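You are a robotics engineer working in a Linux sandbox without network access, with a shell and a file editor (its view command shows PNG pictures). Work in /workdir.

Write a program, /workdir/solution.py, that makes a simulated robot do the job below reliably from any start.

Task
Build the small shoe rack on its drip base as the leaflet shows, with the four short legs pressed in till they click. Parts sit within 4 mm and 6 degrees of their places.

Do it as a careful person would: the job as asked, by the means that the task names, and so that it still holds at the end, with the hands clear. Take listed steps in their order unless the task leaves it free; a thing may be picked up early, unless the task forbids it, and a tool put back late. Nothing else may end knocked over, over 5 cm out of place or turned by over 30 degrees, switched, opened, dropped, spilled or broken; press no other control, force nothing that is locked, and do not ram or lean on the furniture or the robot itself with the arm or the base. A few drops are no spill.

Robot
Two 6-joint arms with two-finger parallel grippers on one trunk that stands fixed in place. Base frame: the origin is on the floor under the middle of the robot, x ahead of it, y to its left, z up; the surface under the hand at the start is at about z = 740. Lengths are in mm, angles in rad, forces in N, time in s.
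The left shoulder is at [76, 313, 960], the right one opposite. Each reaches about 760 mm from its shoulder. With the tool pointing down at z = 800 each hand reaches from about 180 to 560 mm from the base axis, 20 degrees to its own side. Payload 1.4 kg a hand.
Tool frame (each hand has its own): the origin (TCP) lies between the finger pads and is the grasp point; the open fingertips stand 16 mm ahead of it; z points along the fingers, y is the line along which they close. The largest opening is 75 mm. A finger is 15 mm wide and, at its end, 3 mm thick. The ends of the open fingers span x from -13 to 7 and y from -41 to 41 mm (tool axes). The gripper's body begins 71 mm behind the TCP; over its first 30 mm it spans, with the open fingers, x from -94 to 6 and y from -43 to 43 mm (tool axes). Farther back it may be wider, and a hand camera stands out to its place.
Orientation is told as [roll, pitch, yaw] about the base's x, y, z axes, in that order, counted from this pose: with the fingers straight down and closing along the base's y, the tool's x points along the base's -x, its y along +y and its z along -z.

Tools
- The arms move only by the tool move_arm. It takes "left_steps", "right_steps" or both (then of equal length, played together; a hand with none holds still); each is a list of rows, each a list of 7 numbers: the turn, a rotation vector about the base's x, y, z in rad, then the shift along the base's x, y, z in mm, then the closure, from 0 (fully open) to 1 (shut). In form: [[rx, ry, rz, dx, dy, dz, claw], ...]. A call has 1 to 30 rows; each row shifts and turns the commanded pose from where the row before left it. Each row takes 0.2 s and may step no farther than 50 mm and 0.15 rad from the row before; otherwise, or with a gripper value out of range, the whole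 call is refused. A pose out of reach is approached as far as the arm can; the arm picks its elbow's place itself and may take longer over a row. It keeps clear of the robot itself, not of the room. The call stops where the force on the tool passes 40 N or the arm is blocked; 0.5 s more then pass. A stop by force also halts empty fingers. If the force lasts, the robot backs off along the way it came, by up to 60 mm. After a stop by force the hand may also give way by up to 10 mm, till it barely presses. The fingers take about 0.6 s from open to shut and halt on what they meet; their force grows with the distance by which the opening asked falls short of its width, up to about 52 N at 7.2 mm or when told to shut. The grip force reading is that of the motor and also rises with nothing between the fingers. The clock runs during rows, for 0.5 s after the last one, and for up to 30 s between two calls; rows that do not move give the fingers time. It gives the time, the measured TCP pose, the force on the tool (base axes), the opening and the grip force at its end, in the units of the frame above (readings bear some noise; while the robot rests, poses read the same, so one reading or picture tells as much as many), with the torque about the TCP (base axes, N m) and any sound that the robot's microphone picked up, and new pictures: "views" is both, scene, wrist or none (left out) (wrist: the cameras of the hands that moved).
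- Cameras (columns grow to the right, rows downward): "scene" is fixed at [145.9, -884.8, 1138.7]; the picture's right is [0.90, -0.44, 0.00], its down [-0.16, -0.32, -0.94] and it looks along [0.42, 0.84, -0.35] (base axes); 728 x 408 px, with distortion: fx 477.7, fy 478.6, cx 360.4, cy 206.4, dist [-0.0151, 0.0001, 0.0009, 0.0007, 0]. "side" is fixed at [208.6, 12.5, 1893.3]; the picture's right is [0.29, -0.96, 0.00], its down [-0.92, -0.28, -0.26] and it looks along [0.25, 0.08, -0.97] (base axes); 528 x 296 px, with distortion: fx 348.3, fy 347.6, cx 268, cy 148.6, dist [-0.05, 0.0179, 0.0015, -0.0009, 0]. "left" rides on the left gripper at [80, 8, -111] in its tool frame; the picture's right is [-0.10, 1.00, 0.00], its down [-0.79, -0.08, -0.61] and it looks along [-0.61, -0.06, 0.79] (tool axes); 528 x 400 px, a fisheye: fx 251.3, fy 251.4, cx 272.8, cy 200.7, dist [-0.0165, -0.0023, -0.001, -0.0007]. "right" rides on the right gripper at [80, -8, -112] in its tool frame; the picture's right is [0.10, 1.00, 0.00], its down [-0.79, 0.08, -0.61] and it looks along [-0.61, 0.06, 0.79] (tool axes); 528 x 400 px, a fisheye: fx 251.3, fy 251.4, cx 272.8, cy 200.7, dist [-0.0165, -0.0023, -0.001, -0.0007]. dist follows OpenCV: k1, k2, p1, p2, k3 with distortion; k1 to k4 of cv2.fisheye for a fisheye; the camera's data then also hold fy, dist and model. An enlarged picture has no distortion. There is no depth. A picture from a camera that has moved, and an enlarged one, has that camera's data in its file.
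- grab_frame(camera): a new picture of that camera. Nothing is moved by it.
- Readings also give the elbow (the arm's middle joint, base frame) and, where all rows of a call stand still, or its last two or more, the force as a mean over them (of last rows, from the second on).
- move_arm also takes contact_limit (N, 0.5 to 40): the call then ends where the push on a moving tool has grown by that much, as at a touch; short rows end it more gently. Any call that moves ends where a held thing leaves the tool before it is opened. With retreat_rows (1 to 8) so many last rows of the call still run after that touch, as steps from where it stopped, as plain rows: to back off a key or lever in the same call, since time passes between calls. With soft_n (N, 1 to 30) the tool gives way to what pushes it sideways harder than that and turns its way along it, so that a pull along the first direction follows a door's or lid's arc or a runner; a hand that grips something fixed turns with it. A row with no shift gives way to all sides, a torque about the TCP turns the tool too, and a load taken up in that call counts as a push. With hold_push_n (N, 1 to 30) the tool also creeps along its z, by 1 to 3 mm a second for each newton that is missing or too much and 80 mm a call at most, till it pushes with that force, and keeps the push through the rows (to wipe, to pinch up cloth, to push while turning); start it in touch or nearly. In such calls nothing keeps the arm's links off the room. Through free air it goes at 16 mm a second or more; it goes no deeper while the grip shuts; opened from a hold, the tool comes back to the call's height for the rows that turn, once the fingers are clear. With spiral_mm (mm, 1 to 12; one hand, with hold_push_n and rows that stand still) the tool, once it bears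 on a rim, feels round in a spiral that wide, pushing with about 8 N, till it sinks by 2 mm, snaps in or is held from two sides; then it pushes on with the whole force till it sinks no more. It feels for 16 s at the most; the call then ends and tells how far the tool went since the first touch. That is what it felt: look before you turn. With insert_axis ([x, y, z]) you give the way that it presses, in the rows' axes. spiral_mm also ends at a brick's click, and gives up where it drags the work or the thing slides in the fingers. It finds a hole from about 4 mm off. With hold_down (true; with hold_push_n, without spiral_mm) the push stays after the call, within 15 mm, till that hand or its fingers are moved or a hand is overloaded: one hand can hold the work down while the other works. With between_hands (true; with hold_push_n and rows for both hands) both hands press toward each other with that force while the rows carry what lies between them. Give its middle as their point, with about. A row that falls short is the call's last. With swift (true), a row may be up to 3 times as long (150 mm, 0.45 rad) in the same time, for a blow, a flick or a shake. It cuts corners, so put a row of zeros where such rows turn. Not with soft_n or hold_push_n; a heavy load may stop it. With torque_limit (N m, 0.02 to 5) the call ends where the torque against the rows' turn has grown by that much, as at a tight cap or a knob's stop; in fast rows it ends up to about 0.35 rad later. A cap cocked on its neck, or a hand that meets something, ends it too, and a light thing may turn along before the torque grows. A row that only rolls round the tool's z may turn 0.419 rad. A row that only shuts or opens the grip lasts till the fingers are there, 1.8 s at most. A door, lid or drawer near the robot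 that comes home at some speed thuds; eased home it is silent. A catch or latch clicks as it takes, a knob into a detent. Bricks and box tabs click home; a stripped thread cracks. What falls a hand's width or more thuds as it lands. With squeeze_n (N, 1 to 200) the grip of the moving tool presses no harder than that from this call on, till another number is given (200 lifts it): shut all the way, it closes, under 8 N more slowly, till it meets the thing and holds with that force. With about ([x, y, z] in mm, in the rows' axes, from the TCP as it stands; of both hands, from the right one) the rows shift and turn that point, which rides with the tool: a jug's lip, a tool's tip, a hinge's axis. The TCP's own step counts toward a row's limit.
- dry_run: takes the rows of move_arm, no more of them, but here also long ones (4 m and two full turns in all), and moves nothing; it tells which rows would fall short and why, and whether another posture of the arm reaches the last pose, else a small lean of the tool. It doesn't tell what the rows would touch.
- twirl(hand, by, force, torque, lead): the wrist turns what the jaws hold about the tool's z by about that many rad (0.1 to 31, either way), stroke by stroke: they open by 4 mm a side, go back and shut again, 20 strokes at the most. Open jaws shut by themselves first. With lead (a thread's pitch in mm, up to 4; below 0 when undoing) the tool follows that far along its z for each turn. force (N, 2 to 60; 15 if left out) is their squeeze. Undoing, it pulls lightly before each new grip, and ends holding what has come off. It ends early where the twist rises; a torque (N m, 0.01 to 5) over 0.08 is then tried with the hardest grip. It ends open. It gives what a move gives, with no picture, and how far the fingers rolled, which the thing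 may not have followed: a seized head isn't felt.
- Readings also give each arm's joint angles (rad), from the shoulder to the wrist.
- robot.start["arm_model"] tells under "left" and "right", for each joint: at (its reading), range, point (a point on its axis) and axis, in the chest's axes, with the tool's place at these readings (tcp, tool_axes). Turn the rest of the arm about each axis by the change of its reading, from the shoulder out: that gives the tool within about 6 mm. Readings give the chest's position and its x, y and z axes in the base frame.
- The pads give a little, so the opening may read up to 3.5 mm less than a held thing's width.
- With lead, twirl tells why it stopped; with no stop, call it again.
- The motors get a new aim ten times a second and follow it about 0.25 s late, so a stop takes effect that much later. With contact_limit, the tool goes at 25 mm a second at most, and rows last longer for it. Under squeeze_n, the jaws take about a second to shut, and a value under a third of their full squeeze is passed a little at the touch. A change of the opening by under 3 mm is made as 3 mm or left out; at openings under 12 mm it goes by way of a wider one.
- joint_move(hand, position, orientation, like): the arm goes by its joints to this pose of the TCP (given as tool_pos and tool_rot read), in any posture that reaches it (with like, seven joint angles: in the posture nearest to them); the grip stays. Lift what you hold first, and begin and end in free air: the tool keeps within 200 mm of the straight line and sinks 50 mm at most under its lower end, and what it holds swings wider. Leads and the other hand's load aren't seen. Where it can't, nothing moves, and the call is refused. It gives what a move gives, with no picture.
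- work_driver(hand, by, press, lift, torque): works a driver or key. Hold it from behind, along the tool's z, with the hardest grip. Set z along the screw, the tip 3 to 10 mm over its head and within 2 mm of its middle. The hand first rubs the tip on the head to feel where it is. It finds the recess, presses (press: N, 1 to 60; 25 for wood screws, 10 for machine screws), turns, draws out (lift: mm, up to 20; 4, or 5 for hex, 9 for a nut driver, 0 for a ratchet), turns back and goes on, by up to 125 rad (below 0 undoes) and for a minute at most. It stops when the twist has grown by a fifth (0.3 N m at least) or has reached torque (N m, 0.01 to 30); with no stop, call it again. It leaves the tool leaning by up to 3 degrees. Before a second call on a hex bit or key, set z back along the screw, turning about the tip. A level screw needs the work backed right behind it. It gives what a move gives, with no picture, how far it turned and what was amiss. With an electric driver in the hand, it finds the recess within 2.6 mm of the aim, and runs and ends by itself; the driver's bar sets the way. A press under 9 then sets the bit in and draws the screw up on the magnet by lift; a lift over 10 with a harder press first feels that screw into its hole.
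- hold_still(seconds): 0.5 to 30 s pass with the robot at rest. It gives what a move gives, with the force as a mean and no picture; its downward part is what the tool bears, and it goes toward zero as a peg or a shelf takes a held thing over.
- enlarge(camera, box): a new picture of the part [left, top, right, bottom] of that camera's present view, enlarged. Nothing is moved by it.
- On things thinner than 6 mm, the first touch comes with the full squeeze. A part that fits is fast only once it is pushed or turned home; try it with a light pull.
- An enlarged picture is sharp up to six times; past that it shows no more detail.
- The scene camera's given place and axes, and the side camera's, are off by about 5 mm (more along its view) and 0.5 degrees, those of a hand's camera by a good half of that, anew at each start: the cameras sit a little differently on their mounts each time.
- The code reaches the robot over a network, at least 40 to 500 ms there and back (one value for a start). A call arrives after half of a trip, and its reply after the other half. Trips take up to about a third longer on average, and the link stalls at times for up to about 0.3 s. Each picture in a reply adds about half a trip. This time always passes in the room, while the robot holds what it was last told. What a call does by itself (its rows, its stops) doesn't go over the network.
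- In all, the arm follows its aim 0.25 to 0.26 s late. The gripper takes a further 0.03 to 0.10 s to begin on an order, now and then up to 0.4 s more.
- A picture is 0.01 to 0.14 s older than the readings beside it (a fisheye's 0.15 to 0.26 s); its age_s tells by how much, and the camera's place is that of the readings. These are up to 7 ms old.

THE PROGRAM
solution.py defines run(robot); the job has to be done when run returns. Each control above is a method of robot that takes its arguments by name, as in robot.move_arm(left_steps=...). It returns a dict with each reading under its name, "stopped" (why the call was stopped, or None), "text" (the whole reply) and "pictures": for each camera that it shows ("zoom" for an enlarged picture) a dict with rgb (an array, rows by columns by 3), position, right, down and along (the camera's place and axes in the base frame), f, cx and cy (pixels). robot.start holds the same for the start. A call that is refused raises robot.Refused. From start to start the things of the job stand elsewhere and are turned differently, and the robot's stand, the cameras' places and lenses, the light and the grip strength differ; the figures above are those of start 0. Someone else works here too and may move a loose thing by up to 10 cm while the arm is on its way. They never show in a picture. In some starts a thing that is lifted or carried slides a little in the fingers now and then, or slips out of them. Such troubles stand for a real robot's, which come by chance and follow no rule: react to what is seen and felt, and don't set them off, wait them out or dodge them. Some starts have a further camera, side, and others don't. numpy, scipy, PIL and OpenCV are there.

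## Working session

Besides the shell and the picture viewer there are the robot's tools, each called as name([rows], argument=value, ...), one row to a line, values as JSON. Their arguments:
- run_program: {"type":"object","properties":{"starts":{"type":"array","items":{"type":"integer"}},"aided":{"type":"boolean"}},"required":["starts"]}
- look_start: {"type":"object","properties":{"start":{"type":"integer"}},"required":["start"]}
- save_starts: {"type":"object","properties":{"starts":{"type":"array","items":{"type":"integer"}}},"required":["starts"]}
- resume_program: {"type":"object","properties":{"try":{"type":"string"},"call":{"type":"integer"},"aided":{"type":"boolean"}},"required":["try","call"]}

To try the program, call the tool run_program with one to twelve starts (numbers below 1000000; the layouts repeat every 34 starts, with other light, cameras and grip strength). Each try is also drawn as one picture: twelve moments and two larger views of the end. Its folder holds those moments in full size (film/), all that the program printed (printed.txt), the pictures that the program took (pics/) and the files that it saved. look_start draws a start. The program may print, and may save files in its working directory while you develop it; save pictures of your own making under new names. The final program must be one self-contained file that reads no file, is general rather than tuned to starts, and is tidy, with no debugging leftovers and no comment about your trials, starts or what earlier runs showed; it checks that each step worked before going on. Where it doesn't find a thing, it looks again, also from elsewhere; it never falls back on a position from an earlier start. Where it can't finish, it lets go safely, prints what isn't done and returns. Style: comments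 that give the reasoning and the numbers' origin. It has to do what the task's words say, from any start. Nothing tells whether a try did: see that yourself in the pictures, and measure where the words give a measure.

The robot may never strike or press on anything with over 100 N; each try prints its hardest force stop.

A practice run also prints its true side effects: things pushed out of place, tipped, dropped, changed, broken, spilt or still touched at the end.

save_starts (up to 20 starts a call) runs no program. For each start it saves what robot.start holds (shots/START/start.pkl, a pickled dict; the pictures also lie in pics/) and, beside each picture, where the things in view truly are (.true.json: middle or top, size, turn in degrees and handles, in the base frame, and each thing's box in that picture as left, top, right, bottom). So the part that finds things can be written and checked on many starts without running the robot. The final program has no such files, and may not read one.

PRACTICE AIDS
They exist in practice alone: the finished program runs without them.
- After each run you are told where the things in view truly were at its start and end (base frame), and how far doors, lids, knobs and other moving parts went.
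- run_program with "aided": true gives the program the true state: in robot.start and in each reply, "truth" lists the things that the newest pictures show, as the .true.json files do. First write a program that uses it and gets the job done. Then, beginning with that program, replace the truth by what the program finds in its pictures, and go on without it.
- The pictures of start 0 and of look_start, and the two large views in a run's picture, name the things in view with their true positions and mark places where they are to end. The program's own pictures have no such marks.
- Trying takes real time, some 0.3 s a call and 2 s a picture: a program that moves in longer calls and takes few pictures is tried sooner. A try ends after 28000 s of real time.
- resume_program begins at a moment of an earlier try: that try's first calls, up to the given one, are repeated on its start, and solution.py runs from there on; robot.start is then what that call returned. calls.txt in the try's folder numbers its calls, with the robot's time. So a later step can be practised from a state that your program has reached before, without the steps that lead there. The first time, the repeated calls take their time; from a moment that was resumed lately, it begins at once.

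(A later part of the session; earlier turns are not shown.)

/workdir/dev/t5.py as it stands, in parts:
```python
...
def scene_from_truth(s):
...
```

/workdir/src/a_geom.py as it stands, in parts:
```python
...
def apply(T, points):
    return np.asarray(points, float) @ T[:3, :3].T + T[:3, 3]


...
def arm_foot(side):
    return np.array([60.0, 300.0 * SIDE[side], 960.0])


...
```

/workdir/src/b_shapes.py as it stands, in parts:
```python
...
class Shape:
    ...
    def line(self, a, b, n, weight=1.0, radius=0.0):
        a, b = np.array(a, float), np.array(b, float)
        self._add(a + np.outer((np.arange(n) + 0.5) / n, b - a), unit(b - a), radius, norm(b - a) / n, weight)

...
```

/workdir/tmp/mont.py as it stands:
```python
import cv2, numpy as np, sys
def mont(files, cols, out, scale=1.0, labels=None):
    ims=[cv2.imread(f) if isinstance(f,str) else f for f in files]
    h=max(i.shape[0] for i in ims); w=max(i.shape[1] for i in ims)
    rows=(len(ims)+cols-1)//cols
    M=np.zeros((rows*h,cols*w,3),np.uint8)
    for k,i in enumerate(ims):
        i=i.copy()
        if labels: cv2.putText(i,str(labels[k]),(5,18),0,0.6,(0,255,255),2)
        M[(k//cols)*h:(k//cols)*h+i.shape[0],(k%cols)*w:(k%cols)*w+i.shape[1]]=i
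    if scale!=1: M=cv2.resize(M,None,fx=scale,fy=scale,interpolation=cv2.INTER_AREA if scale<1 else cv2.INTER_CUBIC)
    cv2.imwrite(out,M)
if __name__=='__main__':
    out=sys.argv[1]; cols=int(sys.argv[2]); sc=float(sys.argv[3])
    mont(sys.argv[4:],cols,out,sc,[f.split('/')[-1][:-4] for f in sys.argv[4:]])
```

```bash
cd /workdir && cat src/c_vision.py dev/dbg.py dev/t5.py dev/t6.py
```

```text
# ------------------------------------------------------------------------------------------------
# Seeing: the shapes' edges are fitted to the pictures' edges.
# ------------------------------------------------------------------------------------------------
class Body:
    """A thing with a pose in its parent's axes (in the robot's, with no parent).

    Fits move `rel`, held toward `home` by the standard deviations in `sigma`.
    """

    def __init__(self, kind, shape=None, parent=None, rel=None, sigma=None):
        self.kind, self.shape = kind, shape
        self.put(parent, np.eye(4) if rel is None else rel, np.zeros(6) if sigma is None else sigma)

    def put(self, parent, rel, sigma):
        self.parent, self.rel, self.home, self.sigma = parent, rel.copy(), rel.copy(), sigma

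    @property
    def pose(self):
        return self.rel if self.parent is None else self.parent.pose @ self.rel

    def chain(self):
        return [self] + ([] if self.parent is None else self.parent.chain())


class View:
    """One picture, and the body that stands for its camera."""
    NOISE = 1.2   # grey levels per pixel: weaker slopes are grain
    CLEAR = 4.0   # a slope of this size counts as half a sure edge

    def __init__(self, picture, eye):
        self.lens, self.eye = picture, eye
        self.image = cv2.GaussianBlur(picture["rgb"].astype(np.float32), (0, 0), 0.7)
        self.model = picture.get("model")
        self.focal = np.array([picture["f"], picture.get("fy", picture["f"])])
        self.middle = np.array([picture["cx"], picture["cy"]])
        self.size = np.array(self.image.shape[1::-1])
        self.maps = {}

    def pixels(self, c):
        """Pixel places of points given in the camera's axes."""
        if self.model == "fisheye":
            off = np.hypot(c[..., 0], c[..., 1]) + 1e-9
            angle = np.arctan2(off, c[..., 2])
            flat = c[..., :2] * (angle * np.polyval(np.r_[self.lens["dist"][::-1], 1], angle**2) / off)[..., None]
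        else:
            flat = c[..., :2] / np.maximum(c[..., 2:], 1e-3)
        return flat * self.focal + self.middle

    def rays(self, pixels):
        flat = (pixels - self.middle) / self.focal
        if self.model != "fisheye":
            return unit(np.c_[flat, np.ones(len(flat))])
        angle = bent = norm(flat) + 1e-9
        for _ in range(5):
            angle = bent / np.polyval(np.r_[self.lens["dist"][::-1], 1], angle**2)
        return np.c_[flat * (np.sin(angle) / bent)[:, None], np.cos(angle)]

    def shows(self, c, pixels, border=3):
        inside = ((pixels > border) & (pixels < self.size - 1 - border)).all(-1) & (c[..., 2] > 10)
        if self.model == "fisheye":  # outside about 1.03 focal lengths the picture is black
            inside &= norm((pixels - self.middle) / self.focal) < 1.02
        return inside

    def edges_across(self, pixels, normals, reach):
        """Offsets (px) and sureness of the three clearest edges along each normal."""
        steps = np.arange(-reach - 2, reach + 3)[None, :, None]
        line = pixels[:, None] + steps * normals[:, None]
        along = (normals[:, ::-1] * [-1, 1])[:, None]
        colour = np.mean([cv2.remap(self.image, (line + k * along).astype(np.float32), None, cv2.INTER_LINEAR,
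                                    borderMode=cv2.BORDER_REPLICATE) for k in (-2, -1, 0, 1, 2)], 0)
        slope = norm(colour[:, 2:] - colour[:, :-2]) / 2
        a, b, c = slope[:, :-2], slope[:, 1:-1], slope[:, 2:]
        peak = np.where((b >= a) & (b > c), np.maximum(b - self.NOISE, 0), 0)
        offset = np.arange(-reach, reach + 1) + 0.5 * (a - c) / np.minimum(a - 2 * b + c, -1e-6)
        best = np.argsort(-peak, 1)[:, :3]
        peak = np.take_along_axis(peak, best, 1)
        return np.take_along_axis(offset, best, 1) * (peak > 0), peak / (peak + self.CLEAR)

    def edge_score(self, pixels, normals, blur):
        """How much of an edge across these normals lies within about `blur` px of these places."""
        if blur not in self.maps:
            gx, gy = (cv2.Sobel(self.image, -1, *d, scale=1 / 8) for d in ((1, 0), (0, 1)))
            xx, xy, yy = (gx * gx).sum(2), (gx * gy).sum(2), (gy * gy).sum(2)
            way, slope = 0.5 * np.arctan2(2 * xy, xx - yy), np.maximum(np.sqrt(xx + yy) - self.NOISE, 0)
            sure = slope / (slope + 2 * self.CLEAR)
            disc = cv2.getStructuringElement(cv2.MORPH_ELLIPSE, (2 * (blur // 2) + 1,) * 2)
            self.maps[blur] = np.array([cv2.GaussianBlur(cv2.dilate(
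                sure * np.maximum(np.cos(2 * (way - k * np.pi / 8)), 0) ** 4, disc), (0, 0), blur / 2)
                for k in range(8)], np.float32)
        way = np.round(np.arctan2(normals[..., 1], normals[..., 0]) * 8 / np.pi).astype(int) % 8
        at = np.clip(pixels + 0.5, 0, self.size - 1).astype(int)
        return self.maps[blur][way, at[..., 1], at[..., 0]]


class Samples:
    """The edge samples of some bodies that a view should show, with all hidden ones left out."""

    def __init__(self, view, bodies, others):
        self.view, self.bodies = view, bodies
        eye, parts = view.eye.pose, []
        for body in bodies:
            T = body.pose
            place = body.shape.outline(apply(inv(T), eye[:3, 3]))
            parts.append(np.c_[apply(T, place), body.shape.edges[:, 3:6] @ T[:3, :3].T, place,
                               body.shape.edges[:, 7:], np.full(len(place), len(parts))])
        rows = np.concatenate(parts)
        c = apply(inv(eye), rows[:, :3])
        rows = rows[view.shows(c, view.pixels(c))]
        for body in others:
            back = inv(body.pose)
            hidden = body.shape.hides(apply(back, eye[:3, 3]), apply(back, rows[:, :3]))
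            if body.kind == "hand" and body in bodies:
                hidden &= rows[:, 11] != bodies.index(body)
            rows = rows[~hidden]
        c = apply(inv(eye), rows[:, :3])
        self.local, self.owner, self.pixels = rows[:, 6:9], rows[:, 11].astype(int), view.pixels(c)
        along = (view.pixels(c + 0.05 * rows[:, 3:6] @ eye[:3, :3]) - self.pixels) / 0.05
        self.normals = unit(along)[:, ::-1] * [-1, 1]
        # Samples closer together than 5 px see the same piece of edge and share its weight.
        self.weight = rows[:, 10] * np.minimum(norm(along) * rows[:, 9] / 5, 1)

    def motion(self, free):
        """Pixel places now, and their change with the twists of the free bodies (n x 2 x 6 each)."""
        world = np.zeros((len(self.local), 3))
        for k, body in enumerate(self.bodies):
            world[self.owner == k] = apply(body.pose, self.local[self.owner == k])
        eye = self.view.eye.pose
        c = apply(inv(eye), world)
        pixels = self.view.pixels(c)
        by_shift = np.stack([self.view.pixels(c + 0.01 * row) - pixels for row in eye[:3, :3]], 2) / 0.01
        blocks = []
        for body in free:
            T = body.pose
            rides = np.array([body in b.chain() for b in self.bodies], float)[self.owner]
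            sign = (rides - (body in self.view.eye.chain()))[:, None, None]
            by_turn = np.cross((world - T[:3, 3])[:, None], by_shift)
            blocks.append(sign * np.concatenate([by_shift @ T[:3, :3], by_turn @ T[:3, :3]], 2) * body.sigma)
        return pixels, np.concatenate(blocks, 2)


def strain(free):
    """How far the bodies lie from their homes, in standard deviations."""
    return np.concatenate([untwist(inv(b.home) @ b.rel) / np.where(b.sigma > 0, b.sigma, np.inf) for b in free])


def nudge(free, step):
    for body, part in zip(free, step.reshape(-1, 6)):
        body.rel = body.rel @ twist(part * body.sigma)


def refine(sets, free, reach, widths):
    """Gauss-Newton steps that draw each sample to the edges near it, with a shrinking catch width (px).

    Returns the information matrix of the free twists, in units of their standard deviations.
    """
    found = []
    for s in sets:
        pixels = s.motion(free)[0]
        found.append((pixels, *s.view.edges_across(pixels, s.normals, reach)))
    for width in widths:
        H, g = np.eye(6 * len(free)), -strain(free)
        for s, (start, offset, sure) in zip(sets, found):
            pixels, J = s.motion(free)
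            J = (J * s.normals[:, :, None]).sum(1)
            miss = offset - ((pixels - start) * s.normals).sum(1)[:, None]
            pull = sure * np.exp(-0.5 * (miss / width) ** 2)
            total = pull.sum(1) + 0.05
            weight = s.weight * pull.max(1) / max(width, 1.0) ** 2
            H += J.T @ (J * weight[:, None])
            g += J.T @ (weight * (pull * miss).sum(1) / total)
        nudge(free, np.linalg.solve(H, g))
    return H


def agreement(sets, within=1.0):
    """For each body: the weight of its samples that lie on an edge, and the weight of all of them."""
    result = {}
    for s in sets:
        offset, sure = s.view.edges_across(s.motion(s.bodies[:1])[0], s.normals, 2)
        hit = (np.minimum(3 * sure, 1) * np.exp(-0.5 * (offset / within) ** 2)).max(1) * s.weight
        for k, body in enumerate(s.bodies):
            result[body] = result.get(body, 0) + np.array([hit[s.owner == k].sum(), s.weight[s.owner == k].sum()])
    return result


def search(samples, free, tries=3, blur=3, limit=3.0):
    """Starting points for a fit: the best places on a grid over the three ways in which the free
    bodies, within `limit` standard deviations, move the samples the most."""
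    pixels, J = samples.motion(free)
    keep = np.argsort(-samples.weight * np.random.default_rng(0).random(len(pixels)))[:350]
    pixels, J, normals, weight = pixels[keep], J[keep], samples.normals[keep], samples.weight[keep]
    across = (J * normals[:, :, None]).sum(1) * np.sqrt(weight / weight.sum())[:, None]
    size, ways = np.linalg.svd(across, full_matrices=False)[1:]
    counts = np.minimum(np.ceil(limit * size[:3] / (0.6 * blur)), [20, 16, 6]).astype(int)
    grid = np.array(list(itertools.product(*(np.linspace(-limit, limit, 2 * n + 1) * (n > 0) for n in counts))))
    grid = grid[norm(grid) <= limit * 1.1]
    moves = (J @ ways[:3].T).astype(np.float32)
    score = np.concatenate([
        samples.view.edge_score(pixels + np.einsum("nij,gj->gni", moves, part), normals, blur) @ weight
        for part in np.array_split(grid, 1 + len(grid) // 1000)])
    score *= np.exp(-0.015 * (grid**2).sum(1))
    starts = []
    for _ in range(min(tries, len(grid))):
        best = grid[score.argmax()]
        starts.append(best @ ways[:3])
        score[norm((grid - best) * size[:3]) < 1.5 * blur] = -1
    return starts


def locate(views, bodies, others, free, tries=3, blur=3):
    """Moves the free bodies so that the edges of `bodies` fit the views; `others` may hide them."""
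    def sets():
        return [s for s in (Samples(view, bodies, others) for view in views) if len(s.weight) > 5]

    first = sets()
    if not first:
        return {}, np.eye(6 * len(free))
    if tries:
        begin, results = [b.rel for b in free], []
        for start in search(max(first, key=lambda s: s.weight.sum()), free, tries, blur):
            nudge(free, start)
            refine(first, free, 2 * blur + 1, (blur, 0.8 * blur, 0.6 * blur, 0.4 * blur, 1.0))
            merit = sum(hit for hit, _ in agreement(first).values()) - 0.5 * (strain(free) ** 2).sum()
            results.append((merit, [b.rel for b in free]))
            for body, rel in zip(free, begin):
                body.rel = rel
        for body, rel in zip(free, max(results, key=lambda r: r[0])[1]):
            body.rel = rel
    refine(sets(), free, 6, (2.5, 2.0, 1.5, 1.2))
    last = sets()
    information = refine(last, free, 3, (1.2, 1.0, 0.8, 0.8))
    return agreement(last), information

import sys,glob,pickle,time,os
sys.path[:0]=['/workdir/tmp']
for _f in sorted(glob.glob('/workdir/src/[a-z]_*.py')): exec(compile(open(_f).read(),_f,'exec'))
from mont import mont
np.set_printoptions(precision=2,suppress=True,linewidth=170)
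D6=np.array([1,1,1,1/DEG,1/DEG,1/DEG])
def overlay(view,bodies,others,scale=2,gamma=0.7):
    im=cv2.resize((255*(view.lens['rgb']/255.)**gamma).astype(np.uint8)[:,:,::-1],None,fx=scale,fy=scale,interpolation=cv2.INTER_CUBIC)
    s=Samples(view,bodies,others)
    for u,k in zip(s.pixels,s.owner): cv2.circle(im,tuple(((u*scale+(scale-1)/2)*16).astype(int)),14,[(0,0,255),(0,255,0),(255,0,255),(0,255,255),(255,255,0),(255,0,0)][k%6],-1,cv2.LINE_AA,4)
    return im
from dbg import *
import json
def scene_from_truth(s):
    T={}
    for f in glob.glob(f'/workdir/shots/{s%34}/pics/*.true.json'):
        for t in json.load(open(f))['things']: T[(t['name'],tuple(t['centre']))]=t
    T=list(T.values());B=[];sg=spread(.5,.5,0,0,0,.4)
    get=lambda n:[t for t in T if t['name']==n]
    t=get('drip base')[0];B.append(Body('base',BASE,None,on_table(*t['centre'][:2],t['yaw']*DEG),sg))
    for t in get('side bar'): B.append(Body('bar',BAR,None,on_table(*t['centre'][:2],t['yaw']*DEG),sg))
    P=np.array([t['centre'][:2] for t in get('long post')]);h=np.array(get('hoop handle')[0]['centre'][:2]);d=unit(P.mean(0)-h)
    H=Body('holder',HOLDER,None,on_table(*(P.mean(0)-90*d),np.arctan2(d[1],d[0])),sg);B.append(H)
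    for y in np.linspace(-70,70,4):
        B.append(Body('leg',LEGS,H,shift(-90,y,6)));B.append(Body('post',POSTS,H,shift(90,y,6)))
    for x in (-35,30): B.append(Body('handle',HOOP,H,shift(x,0,6)))
    for t in get('shelf rod'): B.append(Body('rod',RODS,None,on_table(*t['centre'][:2],t['yaw']*DEG+np.pi/2)@shift(0,0,23),sg))
    return B
BASE,BAR,HOLDER,LEGS,POSTS,HOOP,RODS=base_shape(),bar_shape(),holder_shape(),peg_shape(60),peg_shape(130),handle_shape(),rod_shape()
if __name__=='__main__':
  out={}
  for s in (8,18,25):
    start,log=pickle.load(open(f'/workdir/runs/007_start{s}/log.pkl','rb'));B=scene_from_truth(s);mounts={};res=[];ims=[]
    for h in SIDE:
        hand=Body('hand',HandShape(74.9));eye=Body('eye',None,hand,MOUNT[h],spread(1.6,1.6,3.5,.3,.3,.3));locate([View(start['pictures'][h],eye)],[hand],[],[eye]);mounts[h]=eye.rel
    for h,r,cmd in log:
        P=read_pose(r,h);hand=Body('hand',HandShape(0),None,P,spread(6,6,6,3,3,3));eye=Body('eye',None,hand,mounts[h]);v=View(r['pictures'][h],eye)
        t0=time.time()
        locate([v],B,B+[hand],[hand],tries=4,blur=6)
        a,H=locate([v],B,B+[hand],[hand],tries=1,blur=3);tot=sum(a.values())
        e=untwist(inv(P)@hand.rel)*D6
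        res.append((h,inverse(P,h),hand.rel,tot[0]/tot[1],inverse(cmd,h),H,v,hand))
        if s==8: print(h[0],e,(tot[0]/tot[1]).round(2),round(time.time()-t0,1),inverse(P,h))
        if s==8 and len(res)%8==1: ims.append(overlay(v,B,B+[hand],1.5))
    print(s,np.array([r[3] for r in res]))
    out[s]=[r[:6] for r in res]
    if s==8: mont(ims,2,'/workdir/tmp/a.png')
  pickle.dump(out,open('/workdir/tmp/cal.pkl','wb'))
from dbg import *
out=pickle.load(open('/workdir/tmp/cal.pkl','rb'))
AX=[2,1,1,1,0,2]
def torques(q,h):
    F=arm_frames(q,h);m=[(1,[0,0,132],1.2),(2,[150,0,50],1.0),(3,[0,0,-50],.45),(4,[0,0,-30],.35),(5,[0,0,-90],.6)]
    return np.array([sum(np.cross(apply(F[i],c)-F[j][:3,3],[0,0,-w*9.81e-3])@F[j][:3,AX[j]] for i,c,w in m if i>=j) for j in range(6)])
def model(x,q,qc,h,kind):
    k=0;dq=np.zeros(6);pre=np.eye(4);post=np.eye(4);W=np.zeros(6);L=np.zeros(6)
    def take(n):
        nonlocal k;k+=n;return x[k-n:k]
    if 'o' in kind: dq+=take(6)*2*DEG
    if 'g' in kind: dq+=take(6)*torques(q,h)*np.array([.2,.2,.2,.6,.6,.6])*DEG
    if 'b' in kind: dq+=take(6)*np.tanh((qc-q)/.003)*.3*DEG
    if 's' in kind: dq+=take(6)*np.tanh(torques(q,h)/.05)*.3*DEG
    if 'k' in kind: dq+=take(6)*(q-[0,.4,1.3,1,0,0])*1*DEG
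    if 'w' in kind: W=take(6)*spread(4,4,4,2,2,2)
    if 'a' in kind: L=take(6)*spread(4,4,4,2,2,2)
    if 't' in kind: post=twist(take(6)*spread(2,2,2,1,1,1))
    T=forward(q+dq,h);Ra=rot_z(q[0]);W=W+np.r_[Ra@L[:3],Ra@L[3:]]
    return pose(turn(W[3:])@T[:3,:3],T[:3,3]+W[:3])@post
for kind in ('w','a','o','ot','wt','owt','ogt','ogwt','ogbwt','ogswt','ogkwt','ogkwat'):
  rs=[];xs=[]
  for s in out:
    for h in SIDE:
        D=[r for r in out[s] if r[0]==h and r[3]>.64]
        Ws=[]
        for r in D:
            sg=spread(6,6,6,3,3,3);Cov=np.linalg.inv(r[5])*np.outer(sg,sg)*4+np.diag(spread(.5,.5,.5,.1,.1,.1)**2);Ws.append(np.linalg.cholesky(np.linalg.inv(Cov)).T)
        n=6*len(kind)
        def E(x,D): return np.array([untwist(inv(r[2])@model(x,r[1],r[4],h,kind)) for r in D])
        x0=np.zeros(n);E0=E(x0,D);J=np.stack([(E(x0+1e-3*e,D)-E0)/1e-3 for e in np.eye(n)],2);Ws=np.array(Ws)
        A=Ws@J;b=(Ws@E0[...,None])[...,0];loo=[]
        for i in range(len(D)):
            m=np.arange(len(D))!=i;Ai=A[m].reshape(-1,n);x=-np.linalg.solve(Ai.T@Ai+np.eye(n),Ai.T@b[m].ravel());loo.append(E0[i]+J[i]@x)
        rs.append(np.array(loo)*D6);xs.append(x)
  print(kind,np.sqrt((np.concatenate(rs)**2).mean(0)))
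  if kind in('ogt',): print(np.array(xs))
```

```bash
cd /workdir && cat tmp/layouts.txt | cut -c1-260 | head -80; cat solution.py dev/kin.py; cat tmp/mont.py
```

```text
0 L [309.7, 540.5, 957.1] R [317.1, -95.2, 955.3] chest [-0.0, 0.0, 960.1] {'scene': ((408, 728), 477.7), 'right': ((400, 528), 251.3), 'left': ((400, 528), 251.3), 'side': ((296, 528), 348.3)}
    scene [ 145.9 -884.8 1138.7] side [ 208.6   12.5 1893.3]
     drip base [((527, 20, 754), -86)] [360.0, 190.0, 28.0]
     hoop handle [((498, 335, 784), -6)] [15.0, 161.0, 76.0]
     long post [((629, 392, 811), -96), ((624, 346, 811), -96), ((620, 299, 811), -96), ((615, 253, 811), -96)] [12.0, 12.0, 130.0]
     shelf rod [((493, -248, 763), -12), ((485, -285, 763), -12), ((477, -322, 763), -12), ((470, -359, 763), -12), ((462, -397, 763), -12), ((454, -434, 763), -12)] [317.0, 10.0, 10.0]
     side bar [((331, 347, 762), 16), ((288, -42, 762), -165), ((366, 104, 762), -168), ((371, -113, 762), 16)] [23.0, 163.0, 44.0]
1 L [231.2, 501.8, 988.8] R [322.2, -83.2, 955.4] chest [-0.0, 0.0, 959.9] {'scene': ((408, 728), 442.2), 'right': ((400, 528), 251.3), 'left': ((400, 528), 251.3), 'side': ((296, 528), 338.4)}
    scene [ 539.3  985.8 1290.2] side [ 166.7  -89.7 1844.7]
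     drip base [((512, 48, 754), -90)] [360.0, 190.0, 28.0]
     hoop handle [((411, 402, 784), -18)] [15.0, 161.0, 76.0]
     long post [((551, 430, 811), -108), ((537, 386, 811), -108), ((523, 341, 811), -108), ((509, 297, 811), -108)] [12.0, 12.0, 130.0]
     shelf rod [((480, -183, 763), -3), ((478, -221, 763), -3), ((476, -259, 763), -3), ((475, -297, 763), -3), ((473, -335, 763), -3), ((471, -373, 763), -3)] [317.0, 10.0, 10.0]
     side bar [((301, 145, 762), -175), ((289, -35, 762), -173), ((386, 157, 762), -177), ((369, -23, 762), 6)] [23.0, 163.0, 44.0]
2 L [314.1, 111.1, 956.0] R [349.0, -183.7, 954.8] chest [0.1, 0.0, 960.0] {'scene': ((408, 728), 541.1), 'right': ((400, 528), 251.3), 'left': ((400, 528), 251.3), 'side': ((296, 528), 291.2)}
    scene [ 240.9  847.2 1106.3] side [ 445.    19.9 2257.4]
     drip base [((465, -115, 754), -88)] [360.0, 190.0, 28.0]
     hoop handle [((410, 260, 784), -6)] [15.0, 161.0, 76.0]
     long post [((541, 318, 811), -96), ((536, 271, 811), -96), ((532, 225, 811), -96), ((528, 178, 811), -96)] [12.0, 12.0, 130.0]
     shelf rod [((447, -380, 763), -2), ((445, -418, 763), -2), ((444, -456, 763), -2), ((442, -494, 763), -2), ((440, -532, 763), -2), ((439, -570, 763), -2)] [317.0, 10.0, 10.0]
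     side bar [((222, 32, 762), -7), ((239, -324, 762), 174), ((295, -13, 762), 170), ((314, -227, 762), -8)] [23.0, 163.0, 44.0]
3 L [327.5, 522.4, 957.2] R [263.1, -461.2, 1017.2] chest [-0.3, -0.2, 960.0] {'scene': ((408, 728), 541.1), 'right': ((400, 528), 251.3), 'left': ((400, 528), 251.3), 'side': ((296, 528), 313.6)}
    scene [-572.5 1861.4 1558.5] side [ 371.1  157.7 1911.4]
     drip base [((700, -23, 754), -81)] [360.0, 190.0, 28.0]
     hoop handle [((542, 303, 784), 14)] [15.0, 161.0, 76.0]
     long post [((647, 401, 811), -76), ((658, 356, 811), -76), ((669, 311, 811), -76), ((680, 265, 811), -76)] [12.0, 12.0, 130.0]
     shelf rod [((525, -308, 763), -2), ((524, -346, 763), -2), ((523, -384, 763), -2), ((522, -422, 763), -2), ((521, -460, 763), -2), ((520, -498, 763), -2)] [317.0, 10.0, 10.0]
     side bar [((454, 72, 762), 0), ((438, -122, 762), -180), ((517, 43, 762), 175), ((500, -168, 762), 162)] [23.0, 163.0, 44.0]
4 L [309.5, 122.9, 956.8] R [311.4, -120.2, 956.7] chest [0.2, -0.2, 960.0] {'scene': ((408, 728), 541.1), 'right': ((400, 528), 251.3), 'left': ((400, 528), 251.3), 'side': ((296, 528), 335.9)}
    scene [ 127.8 1179.2 1279.4] side [ 698.8 -259.4 2204.8]
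     drip base [((501, -18, 754), -88)] [360.0, 190.0, 28.0]
     hoop handle [((393, 297, 784), 17)] [15.0, 161.0, 76.0]
     long post [((493, 399, 811), -73), ((506, 355, 811), -73), ((519, 310, 811), -73), ((533, 265, 811), -73)] [12.0, 12.0, 130.0]
     shelf rod [((517, -293, 763), -12), ((509, -330, 763), -12), ((501, -368, 763), -12), ((493, -405, 763), -12), ((485, -442, 763), -12), ((477, -479, 763), -12)] [317.0, 10.0, 10.0]
     side bar [((279, 38, 762), 165), ((300, -146, 762), -174), ((339, 49, 762), 180), ((361, -154, 762), -4)] [23.0, 163.0, 44.0]
5 L [319.2, 97.9, 956.1] R [354.3, -168.7, 955.2] chest [-0.2, 0.1, 959.9] {'scene': ((408, 728), 541.1), 'right': ((400, 528), 251.3), 'left': ((400, 528), 251.3), 'side': ((296, 528), 272.3)}
    scene [ 322.4  887.2 1063.4] side [ 687.4   98.5 1872.5]
     drip base [((517, -72, 754), -88)] [360.0, 190.0, 28.0]
     hoop handle [((362, 288, 784), -1)] [15.0, 161.0, 76.0]
     long post [((489, 355, 811), -91), ((488, 309, 811), -91), ((487, 262, 811), -91), ((486, 215, 811), -91)] [12.0, 12.0, 130.0]
     shelf rod [((562, -341, 763), -18), ((551, -377, 763), -18), ((539, -413, 763), -18), ((527, -449, 763), -18), ((516, -485, 763), -18), ((504, -521, 763), -18)] [317.0, 10.0, 10.0]
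     side bar [((269, 41, 762), 6), ((296, -151, 762), 6), ((353, 45, 762), -163), ((366, -187, 762), 11)] [23.0, 163.0, 44.0]
6 L [325.2, 524.1, 957.1] R [306.4, -130.5, 1004.0] chest [0.0, 0.0, 960.1] {'scene': ((408, 728), 541.1), 'right': ((400, 528), 251.3), 'left': ((400, 528), 251.3), 'side': ((296, 528), 378.7)}
    scene [  -33.2 -1153.8  1335.1] side [  87.7 -209.4 2198.3]
     drip base [((573, -33, 754), 104)] [360.0, 190.0, 28.0]
     hoop handle [((470, 330, 784), -25)] [15.0, 161.0, 76.0]
     long post [((612, 340, 811), -115), ((593, 298, 811), -115), ((573, 256, 811), -115), ((553, 214, 811), -115)] [12.0, 12.0, 130.0]
     shelf rod [((562, -280, 763), 2), ((563, -318, 763), 2), ((564, -356, 763), 2), ((565, -394, 763), 2), ((566, -432, 763), 2), ((567, -469, 763), 2)] [317.0, 10.0, 10.0]
     side bar [((375, 53, 762), 13), ((327, -188, 762), 177), ((315, 134, 762), -1), ((371, -200, 762), -1)] [23.0, 163.0, 44.0]
7 L [312.2, 539.3, 957.8] R [314.8, -108.2, 956.4] chest [0.0, 0.1, 960.1] {'scene': ((408, 728), 541.1), 'right': ((400, 528), 251.3), 'left': ((400, 528), 251.3), 'side': ((296, 528), 374.1)}
    scene [  75.3 -890.9 1077. ] side [ 167.4  183.6 1872.5]
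     drip base [((626, 29, 754), 84)] [360.0, 190.0, 28.0]
     hoop handle [((494, 342, 784), 9)] [15.0, 161.0, 76.0]
     long post [((607, 430, 811), -81), ((614, 384, 811), -81), ((621, 338, 811), -81), ((628, 292, 811), -81)] [12.0, 12.0, 130.0]
     shelf rod [((530, -274, 763), 12), ((538, -311, 763), 12), ((546, -348, 763), 12), ((554, -386, 763), 12), ((561, -423, 763), 12), ((569, -460, 763), 12)] [317.0, 10.0, 10.0]
     side bar [((459, 35, 762), -9), ((317, -106, 762), 168), ((371, 253, 762), -180), ((392, -88, 762), 12)] [23.0, 163.0, 44.0]
8 L [326.3, 219.8, 955.4] R [267.4, -60.0, 956.0] chest [0.3, -0.1, 959.9] {'scene': ((408, 728), 541.1), 'right': ((400, 528), 251.3), 'left': ((400, 528), 251.3), 'side': ((296, 528), 378.7)}
    scene [ -21.1 1001.7 1136.9] side [ 770.    83.1 1861.1]
     drip base [((437, 27, 754), 90)] [360.0, 190.0, 28.0]
     hoop handle [((422, 394, 784), 0)] [15.0, 161.0, 76.0]
     long post [((547, 464, 811), -90), ((547, 417, 811), -90), ((547, 370, 811), -90), ((547, 324, 811), -90)] [12.0, 12.0, 130.0]
     shelf rod [((387, -206, 763), -10), ((381, -244, 763), -10), ((374, -281, 763), -10), ((367, -319, 763), -10), ((361, -356, 763), -10), ((354, -393, 763), -10)] [317.0, 10.0, 10.0]
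     side bar [((278, 167, 762), 159), ((225, -42, 762), 178), ((459, 250, 762), -91), ((289, -25, 762), -4)] [23.0, 163.0, 44.0]
9 L [248.0, 479.2, 975.1] R [262.3, -81.0, 986.8] chest [0.0, 0.1, 960.0] {'scene': ((408, 728), 529.5), 'right': ((400, 528), 251.3), 'left': ((400, 528), 251.3), 'side': ((296, 528), 378.7)}
    scene [ 344.4  912.5 1265.6] side [ 157.2  111.7 2200.6]
     drip base [((584, 23, 754), -91)] [360.0, 190.0, 28.0]
     hoop handle [((572, 352, 784), 0)] [15.0, 161.0, 76.0]
     long post [((697, 423, 811), -90), ((697, 376, 811), -90), ((697, 329, 811), -90), ((697, 283, 811), -90)] [12.0, 12.0, 130.0]
     shelf rod [((481, -237, 763), 6), ((485, -275, 763), 6), ((489, -313, 763), 6), ((494, -350, 763), 6), ((498, -388, 763), 6), ((502, -426, 763), 6)] [317.0, 10.0, 10.0]
     side bar [((341, 227, 762), 4), ((331, -37, 762), -168), ((388, 174, 762), 178), ((401, -55, 762), -5)] [23.0, 163.0, 44.0]
10 L [300.0, 144.9, 998.9] R [263.9, -458.9, 1017.3] chest [-0.2, -0.1, 960.1] {'scene': ((408, 728), 495.6), 'right': ((400, 528), 251.3), 'left': ((400, 528), 251.3), 'side': ((296, 528), 265.6)}
    scene [ 388.5  870.6 1263.2] side [ 271.1  237.6 1834.6]
     drip base [((532, -26, 754), -96)] [360.0, 190.0, 28.0]
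     hoop handle [((438, 316, 784), 10)] [15.0, 161.0, 76.0]
     long post [((549, 406, 811), -80), ((557, 360, 811), -80), ((565, 314, 811), -80), ((573, 268, 811), -80)] [12.0, 12.0, 130.0]
     shelf rod [((544, -290, 763), 0), ((544, -328, 763), 0), ((544, -366, 763), 0), ((544, -404, 763), 0), ((543, -442, 763), 0), ((543, -480, 763), 0)] [317.0, 10.0, 10.0]
     side bar [((306, 14, 762), -1), ((290, -195, 762), -172), ((357, 78, 762), 174), ((362, -124, 762), -11)] [23.0, 163.0, 44.0]
11 L [268.9, 460.8, 987.1] R [308.0, -130.1, 955.3] chest [-0.1, -0.1, 960.2] {'scene': ((408, 728), 541.1), 'right': ((400, 528), 251.3), 'left': ((400, 528), 251.3), 'side': ((296, 528), 312.0)}
    scene [-107.1 1128.  1279.2] side [ 240.5   36.1 1887.7]
     drip base [((495, -71, 754), -85)] [360.0, 190.0, 28.0]
import sys;sys.path.insert(0,'/workdir/dev')
from kin import *
def run(robot):
    L=Arm(robot,'left');R=Arm(robot,'right');log=[]
    tr={t['name']:t for t in robot.start['truth']};b=np.array(tr['drip base']['centre'])
    rng=np.random.default_rng(1)
    for A,O in ((L,R),(R,L)):
        s=SG[A.h];O.line(tool([250,-s*520,1000],-s*40,15),claw=1);A.line(A.cmd,claw=1)
        n=0
        while n<16:
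            yaw=rng.uniform(-110,70)*s;tilt=rng.uniform(0,50);roll=rng.uniform(-25,25)*(n%3==0)
            T=tool([rng.uniform(280,560),s*rng.uniform(-150,260),rng.uniform(930,1020)],yaw,tilt,roll)
            if margin(T,A.h)<0.08: continue
            c=(inv(T)@np.r_[b,1])[:3]-[80,0,-111];c/=np.linalg.norm(c)
            if not(-0.55<c[0]<0.2 and abs(c[1])<0.5): continue
            q0=ik(A.cmd,A.h);q1=ik(T,A.h);m=int(max(3,abs(q1-q0).sum()/0.09))
            Ts=[fk(q0+(q1-q0)*k/m,A.h) for k in range(1,m+1)]
            if min(t[2,3] for t in Ts)<915: continue
            A.send(A.rows(Ts+[T]*3),views='wrist');p=A.r['pictures'][A.h]
            log.append((A.h,A.r,A.cmd.copy()));n+=1
    pickle.dump((robot.start,log),open('log.pkl','wb'))
import numpy as np, cv2, pickle, time
from scipy.spatial.transform import Rotation as Ro
np.set_printoptions(precision=2,suppress=True,linewidth=170)
def rv2R(v): return cv2.Rodrigues(np.asarray(v,float))[0]
def R2rv(R): return Ro.from_matrix(R).as_rotvec()
def Rz(a): c,s=np.cos(a),np.sin(a); return np.array([[c,-s,0],[s,c,0],[0,0,1.]])
def Ry(a): c,s=np.cos(a),np.sin(a); return np.array([[c,0,s],[0,1.,0],[-s,0,c]])
def Rx(a): c,s=np.cos(a),np.sin(a); return np.array([[1.,0,0],[0,c,-s],[0,s,c]])
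def T_(R=None,p=None):
    T=np.eye(4)
    if R is not None: T[:3,:3]=R
    if p is not None: T[:3,3]=p
    return T
def inv(T): return T_(T[:3,:3].T,-T[:3,:3].T@T[:3,3])
DOWN=np.diag([-1.,1,-1])
def tool(p,yaw=0,tilt=0,roll=0):
    return T_(Rz(np.radians(yaw))@Ry(-np.radians(tilt))@Rx(np.radians(roll))@DOWN,p)
def read_pose(r,h):
    a=r[h+'_tool_rot']; return T_(Rz(a[2])@Ry(a[1])@Rx(a[0])@DOWN,r[h+'_tool_pos'])
SG={'left':1,'right':-1}
# own convention: q=[yaw about +z, shoulder, elbow, wrist pitch, wrist yaw about +x, roll about +z]
def q_read(r,h):
    a=r[h+'_joint angles']; s=SG[h]
    return np.array([-s*a[0],a[1],a[3],a[4],s*(a[5]-np.pi/2),s*a[6]])
LO=np.array([-2.58,-1.536,0.035,-1.536,-1.536,-2.059]);HI=np.array([2.58,2.059,3.054,1.536,1.536,2.059])
def frames(q,h):
    T=T_(Rz(q[0]),[60,300*SG[h],960]);F=[T]
    T=T@T_(Ry(q[1]),[20,0,0]);F.append(T)
    T=T@T_(Ry(q[2]-np.pi/2),[0,0,264]);F.append(T)
    T=T@T_(Ry(q[3]-np.pi/2),[245,0,60]);F.append(T)
    T=T@T_(Rx(q[4]),[0,0,-74]);F.append(T)
    T=T@T_(Rz(q[5]));F.append(T)
    F.append(T@T_(DOWN,[-44,0,-166.3]))
    return F
def fk(q,h): return frames(q,h)[-1]
L1,L2=264.,np.hypot(245,60);A2=np.arctan2(60,245)
def ik(T,h):
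    x,z=T[:3,0],T[:3,2]
    W=T[:3,3]-166.3*z-44*x-np.array([60,300*SG[h],960])
    a=np.arctan2(W[1],W[0]);Rl=Rz(-a);z=Rl@z;x=Rl@x;r=np.hypot(W[0],W[1])
    q5=np.arcsin(np.clip(z[1],-1,1))
    s=np.arctan2(-z[0],-z[2])   # pitch beyond straight down, + = back toward the robot
    M=(Ry(s)@Rx(q5)).T@(-x);q6=np.arctan2(M[1],M[0])
    u=r-20+74*np.sin(s);v=W[2]+74*np.cos(s);D=np.hypot(u,v)
    c=(D*D-L1*L1-L2*L2)/(2*L1*L2)
    if abs(c)>1: return None
    b=np.arccos(c)
    q2=np.arctan2(u,v)-np.arctan2(L2*np.sin(b),L1+L2*np.cos(b));q3=b+A2
    return np.array([a,q2,q3,s+np.pi-q2-q3,q5,q6])
def margin(T,h):
    q=ik(T,h)
    if q is None: return -1
    return min((q-LO).min(),(HI-q).min(),q[2]-A2-0.2)
class Arm:
    def __init__(s,robot,h,log=None):
        s.robot=robot;s.h=h;s.r=robot.start;s.cmd=read_pose(s.r,h);s.claw=0
    def rows(s,Ts,claw=None):
        out=[];c=s.cmd
        if claw is not None:s.claw=claw
        for T in Ts:
            out.append([*R2rv(T[:3,:3]@c[:3,:3].T),*(T[:3,3]-c[:3,3]),s.claw]);c=T
        s.cmd=c
        return [[float(x) for x in r] for r in out]
    def send(s,rows,**kw):
        for i in range(0,len(rows),30):
            k=dict(kw)
            if i+30<len(rows): k.pop('views',None)
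            s.r=s.robot.move_arm(**{s.h+'_steps':rows[i:i+30]},**k)
            if s.r['stopped']: print('STOP',s.r['stopped']);break
        return s.r
    def line(s,T,step=40,rstep=0.12,still=1,claw=None,**kw):
        d=T[:3,3]-s.cmd[:3,3];w=R2rv(T[:3,:3]@s.cmd[:3,:3].T)
        n=int(max(1,np.ceil(np.linalg.norm(d)/step),np.ceil(np.linalg.norm(w)/rstep)))
        Ts=[T_(rv2R(w*k/n)@s.cmd[:3,:3],s.cmd[:3,3]+d*k/n) for k in range(1,n+1)]+[T]*still
        return s.send(s.rows(Ts,claw),**kw)
    def pose(s): return read_pose(s.r,s.h)
    def q(s): return q_read(s.r,s.h)
    def err(s):
        P=s.pose();return np.r_[P[:3,3]-s.cmd[:3,3],np.degrees(R2rv(P[:3,:3]@s.cmd[:3,:3].T))]
def project(p,X):
    X=np.atleast_2d(X)
    Rc=np.array([p['right'],p['down'],p['along']]);c=(X-p['position'])@Rc.T
    return pix(p,c)
def pix(p,c):
    m=p.get('model')
    if m=='fisheye':
        r=np.hypot(c[:,0],c[:,1]);th=np.arctan2(r,c[:,2]);k=p['dist'];t2=th*th
        td=th*(1+t2*(k[0]+t2*(k[1]+t2*(k[2]+t2*k[3]))));s=td/np.maximum(r,1e-9)
        x,y=c[:,0]*s,c[:,1]*s
    else:
        x,y=c[:,0]/c[:,2],c[:,1]/c[:,2]
        if m=='radial':
            k1,k2,p1,p2,k3=p['dist'];r2=x*x+y*y;g=1+r2*(k1+r2*(k2+r2*k3))
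            x,y=x*g+2*p1*x*y+p2*(r2+2*x*x),y*g+p1*(r2+2*y*y)+2*p2*x*y
    return np.c_[p['f']*x+p['cx'],p.get('fy',p['f'])*y+p['cy']]
import cv2, numpy as np, sys
def mont(files, cols, out, scale=1.0, labels=None):
    ims=[cv2.imread(f) if isinstance(f,str) else f for f in files]
    h=max(i.shape[0] for i in ims); w=max(i.shape[1] for i in ims)
    rows=(len(ims)+cols-1)//cols
    M=np.zeros((rows*h,cols*w,3),np.uint8)
    for k,i in enumerate(ims):
        i=i.copy()
        if labels: cv2.putText(i,str(labels[k]),(5,18),0,0.6,(0,255,255),2)
        M[(k//cols)*h:(k//cols)*h+i.shape[0],(k%cols)*w:(k%cols)*w+i.shape[1]]=i
    if scale!=1: M=cv2.resize(M,None,fx=scale,fy=scale,interpolation=cv2.INTER_AREA if scale<1 else cv2.INTER_CUBIC)
    cv2.imwrite(out,M)
if __name__=='__main__':
    out=sys.argv[1]; cols=int(sys.argv[2]); sc=float(sys.argv[3])
    mont(sys.argv[4:],cols,out,sc,[f.split('/')[-1][:-4] for f in sys.argv[4:]])
```

View /workdir/start0/pics/000_scene.png

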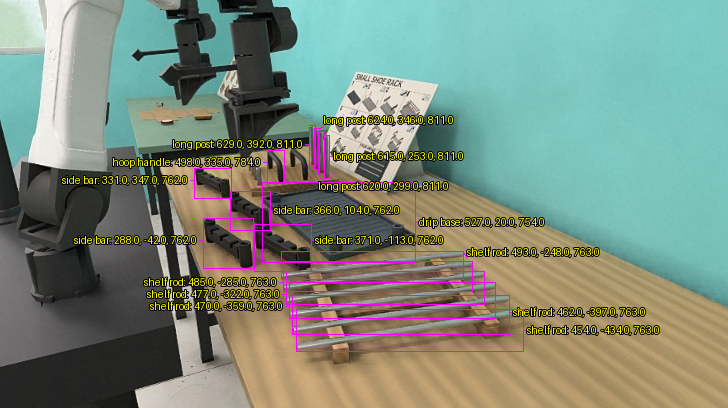

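View /workdir/start0/pics/000_side.png

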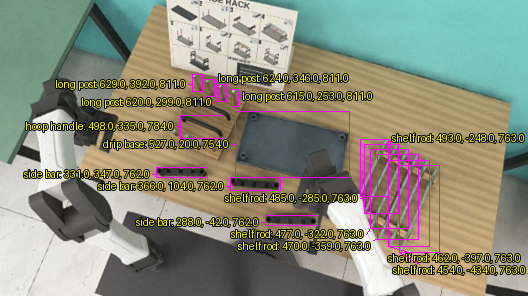

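```bash
cd /workdir/dev && cat > lay.py <<'EOF'
from t5 import *
def draw(B,s='',sc=0.3,extra=()):
    im=np.full((int(900*sc),int(1300*sc),3),255,np.uint8)
    P=lambda p:(np.array([(650-p[...,1])*sc,(900-p[...,0])*sc]).T).astype(np.int32)
    for h in SIDE:
        for r in (490,610,690): cv2.circle(im,tuple(P(arm_foot(h)).tolist()),int(r*sc),(255,200,200) if h=='left' else (200,230,200),1)
    for b in list(B)+list(extra):
        lo,hi=b.shape.low,b.shape.high
        c=apply(b.pose,[[lo[0],lo[1],0],[hi[0],lo[1],0],[hi[0],hi[1],0],[lo[0],hi[1],0]])
        col={'base':(160,80,0),'bar':(0,0,0),'holder':(0,120,200)}.get(b.kind,(100,100,100))
        if b in extra: col=(255,0,255)
        cv2.polylines(im,[P(c)],True,col,1)
        if b.kind=='bar': cv2.line(im,*map(tuple,P(apply(b.pose,[[0,0,0],[30,0,0]])).tolist()),(0,0,255),2)
    cv2.putText(im,str(s),(3,16),0,0.6,(0,0,0),1);cv2.rectangle(im,(0,0),im.shape[1::-1],(0,0,0))
    return im
if __name__=='__main__':
    mont([draw(scene_from_truth(s),s,0.25) for s in range(34)],6,'/workdir/tmp/a.png')
EOF
python3 lay.py
```

```text
(no output)
```

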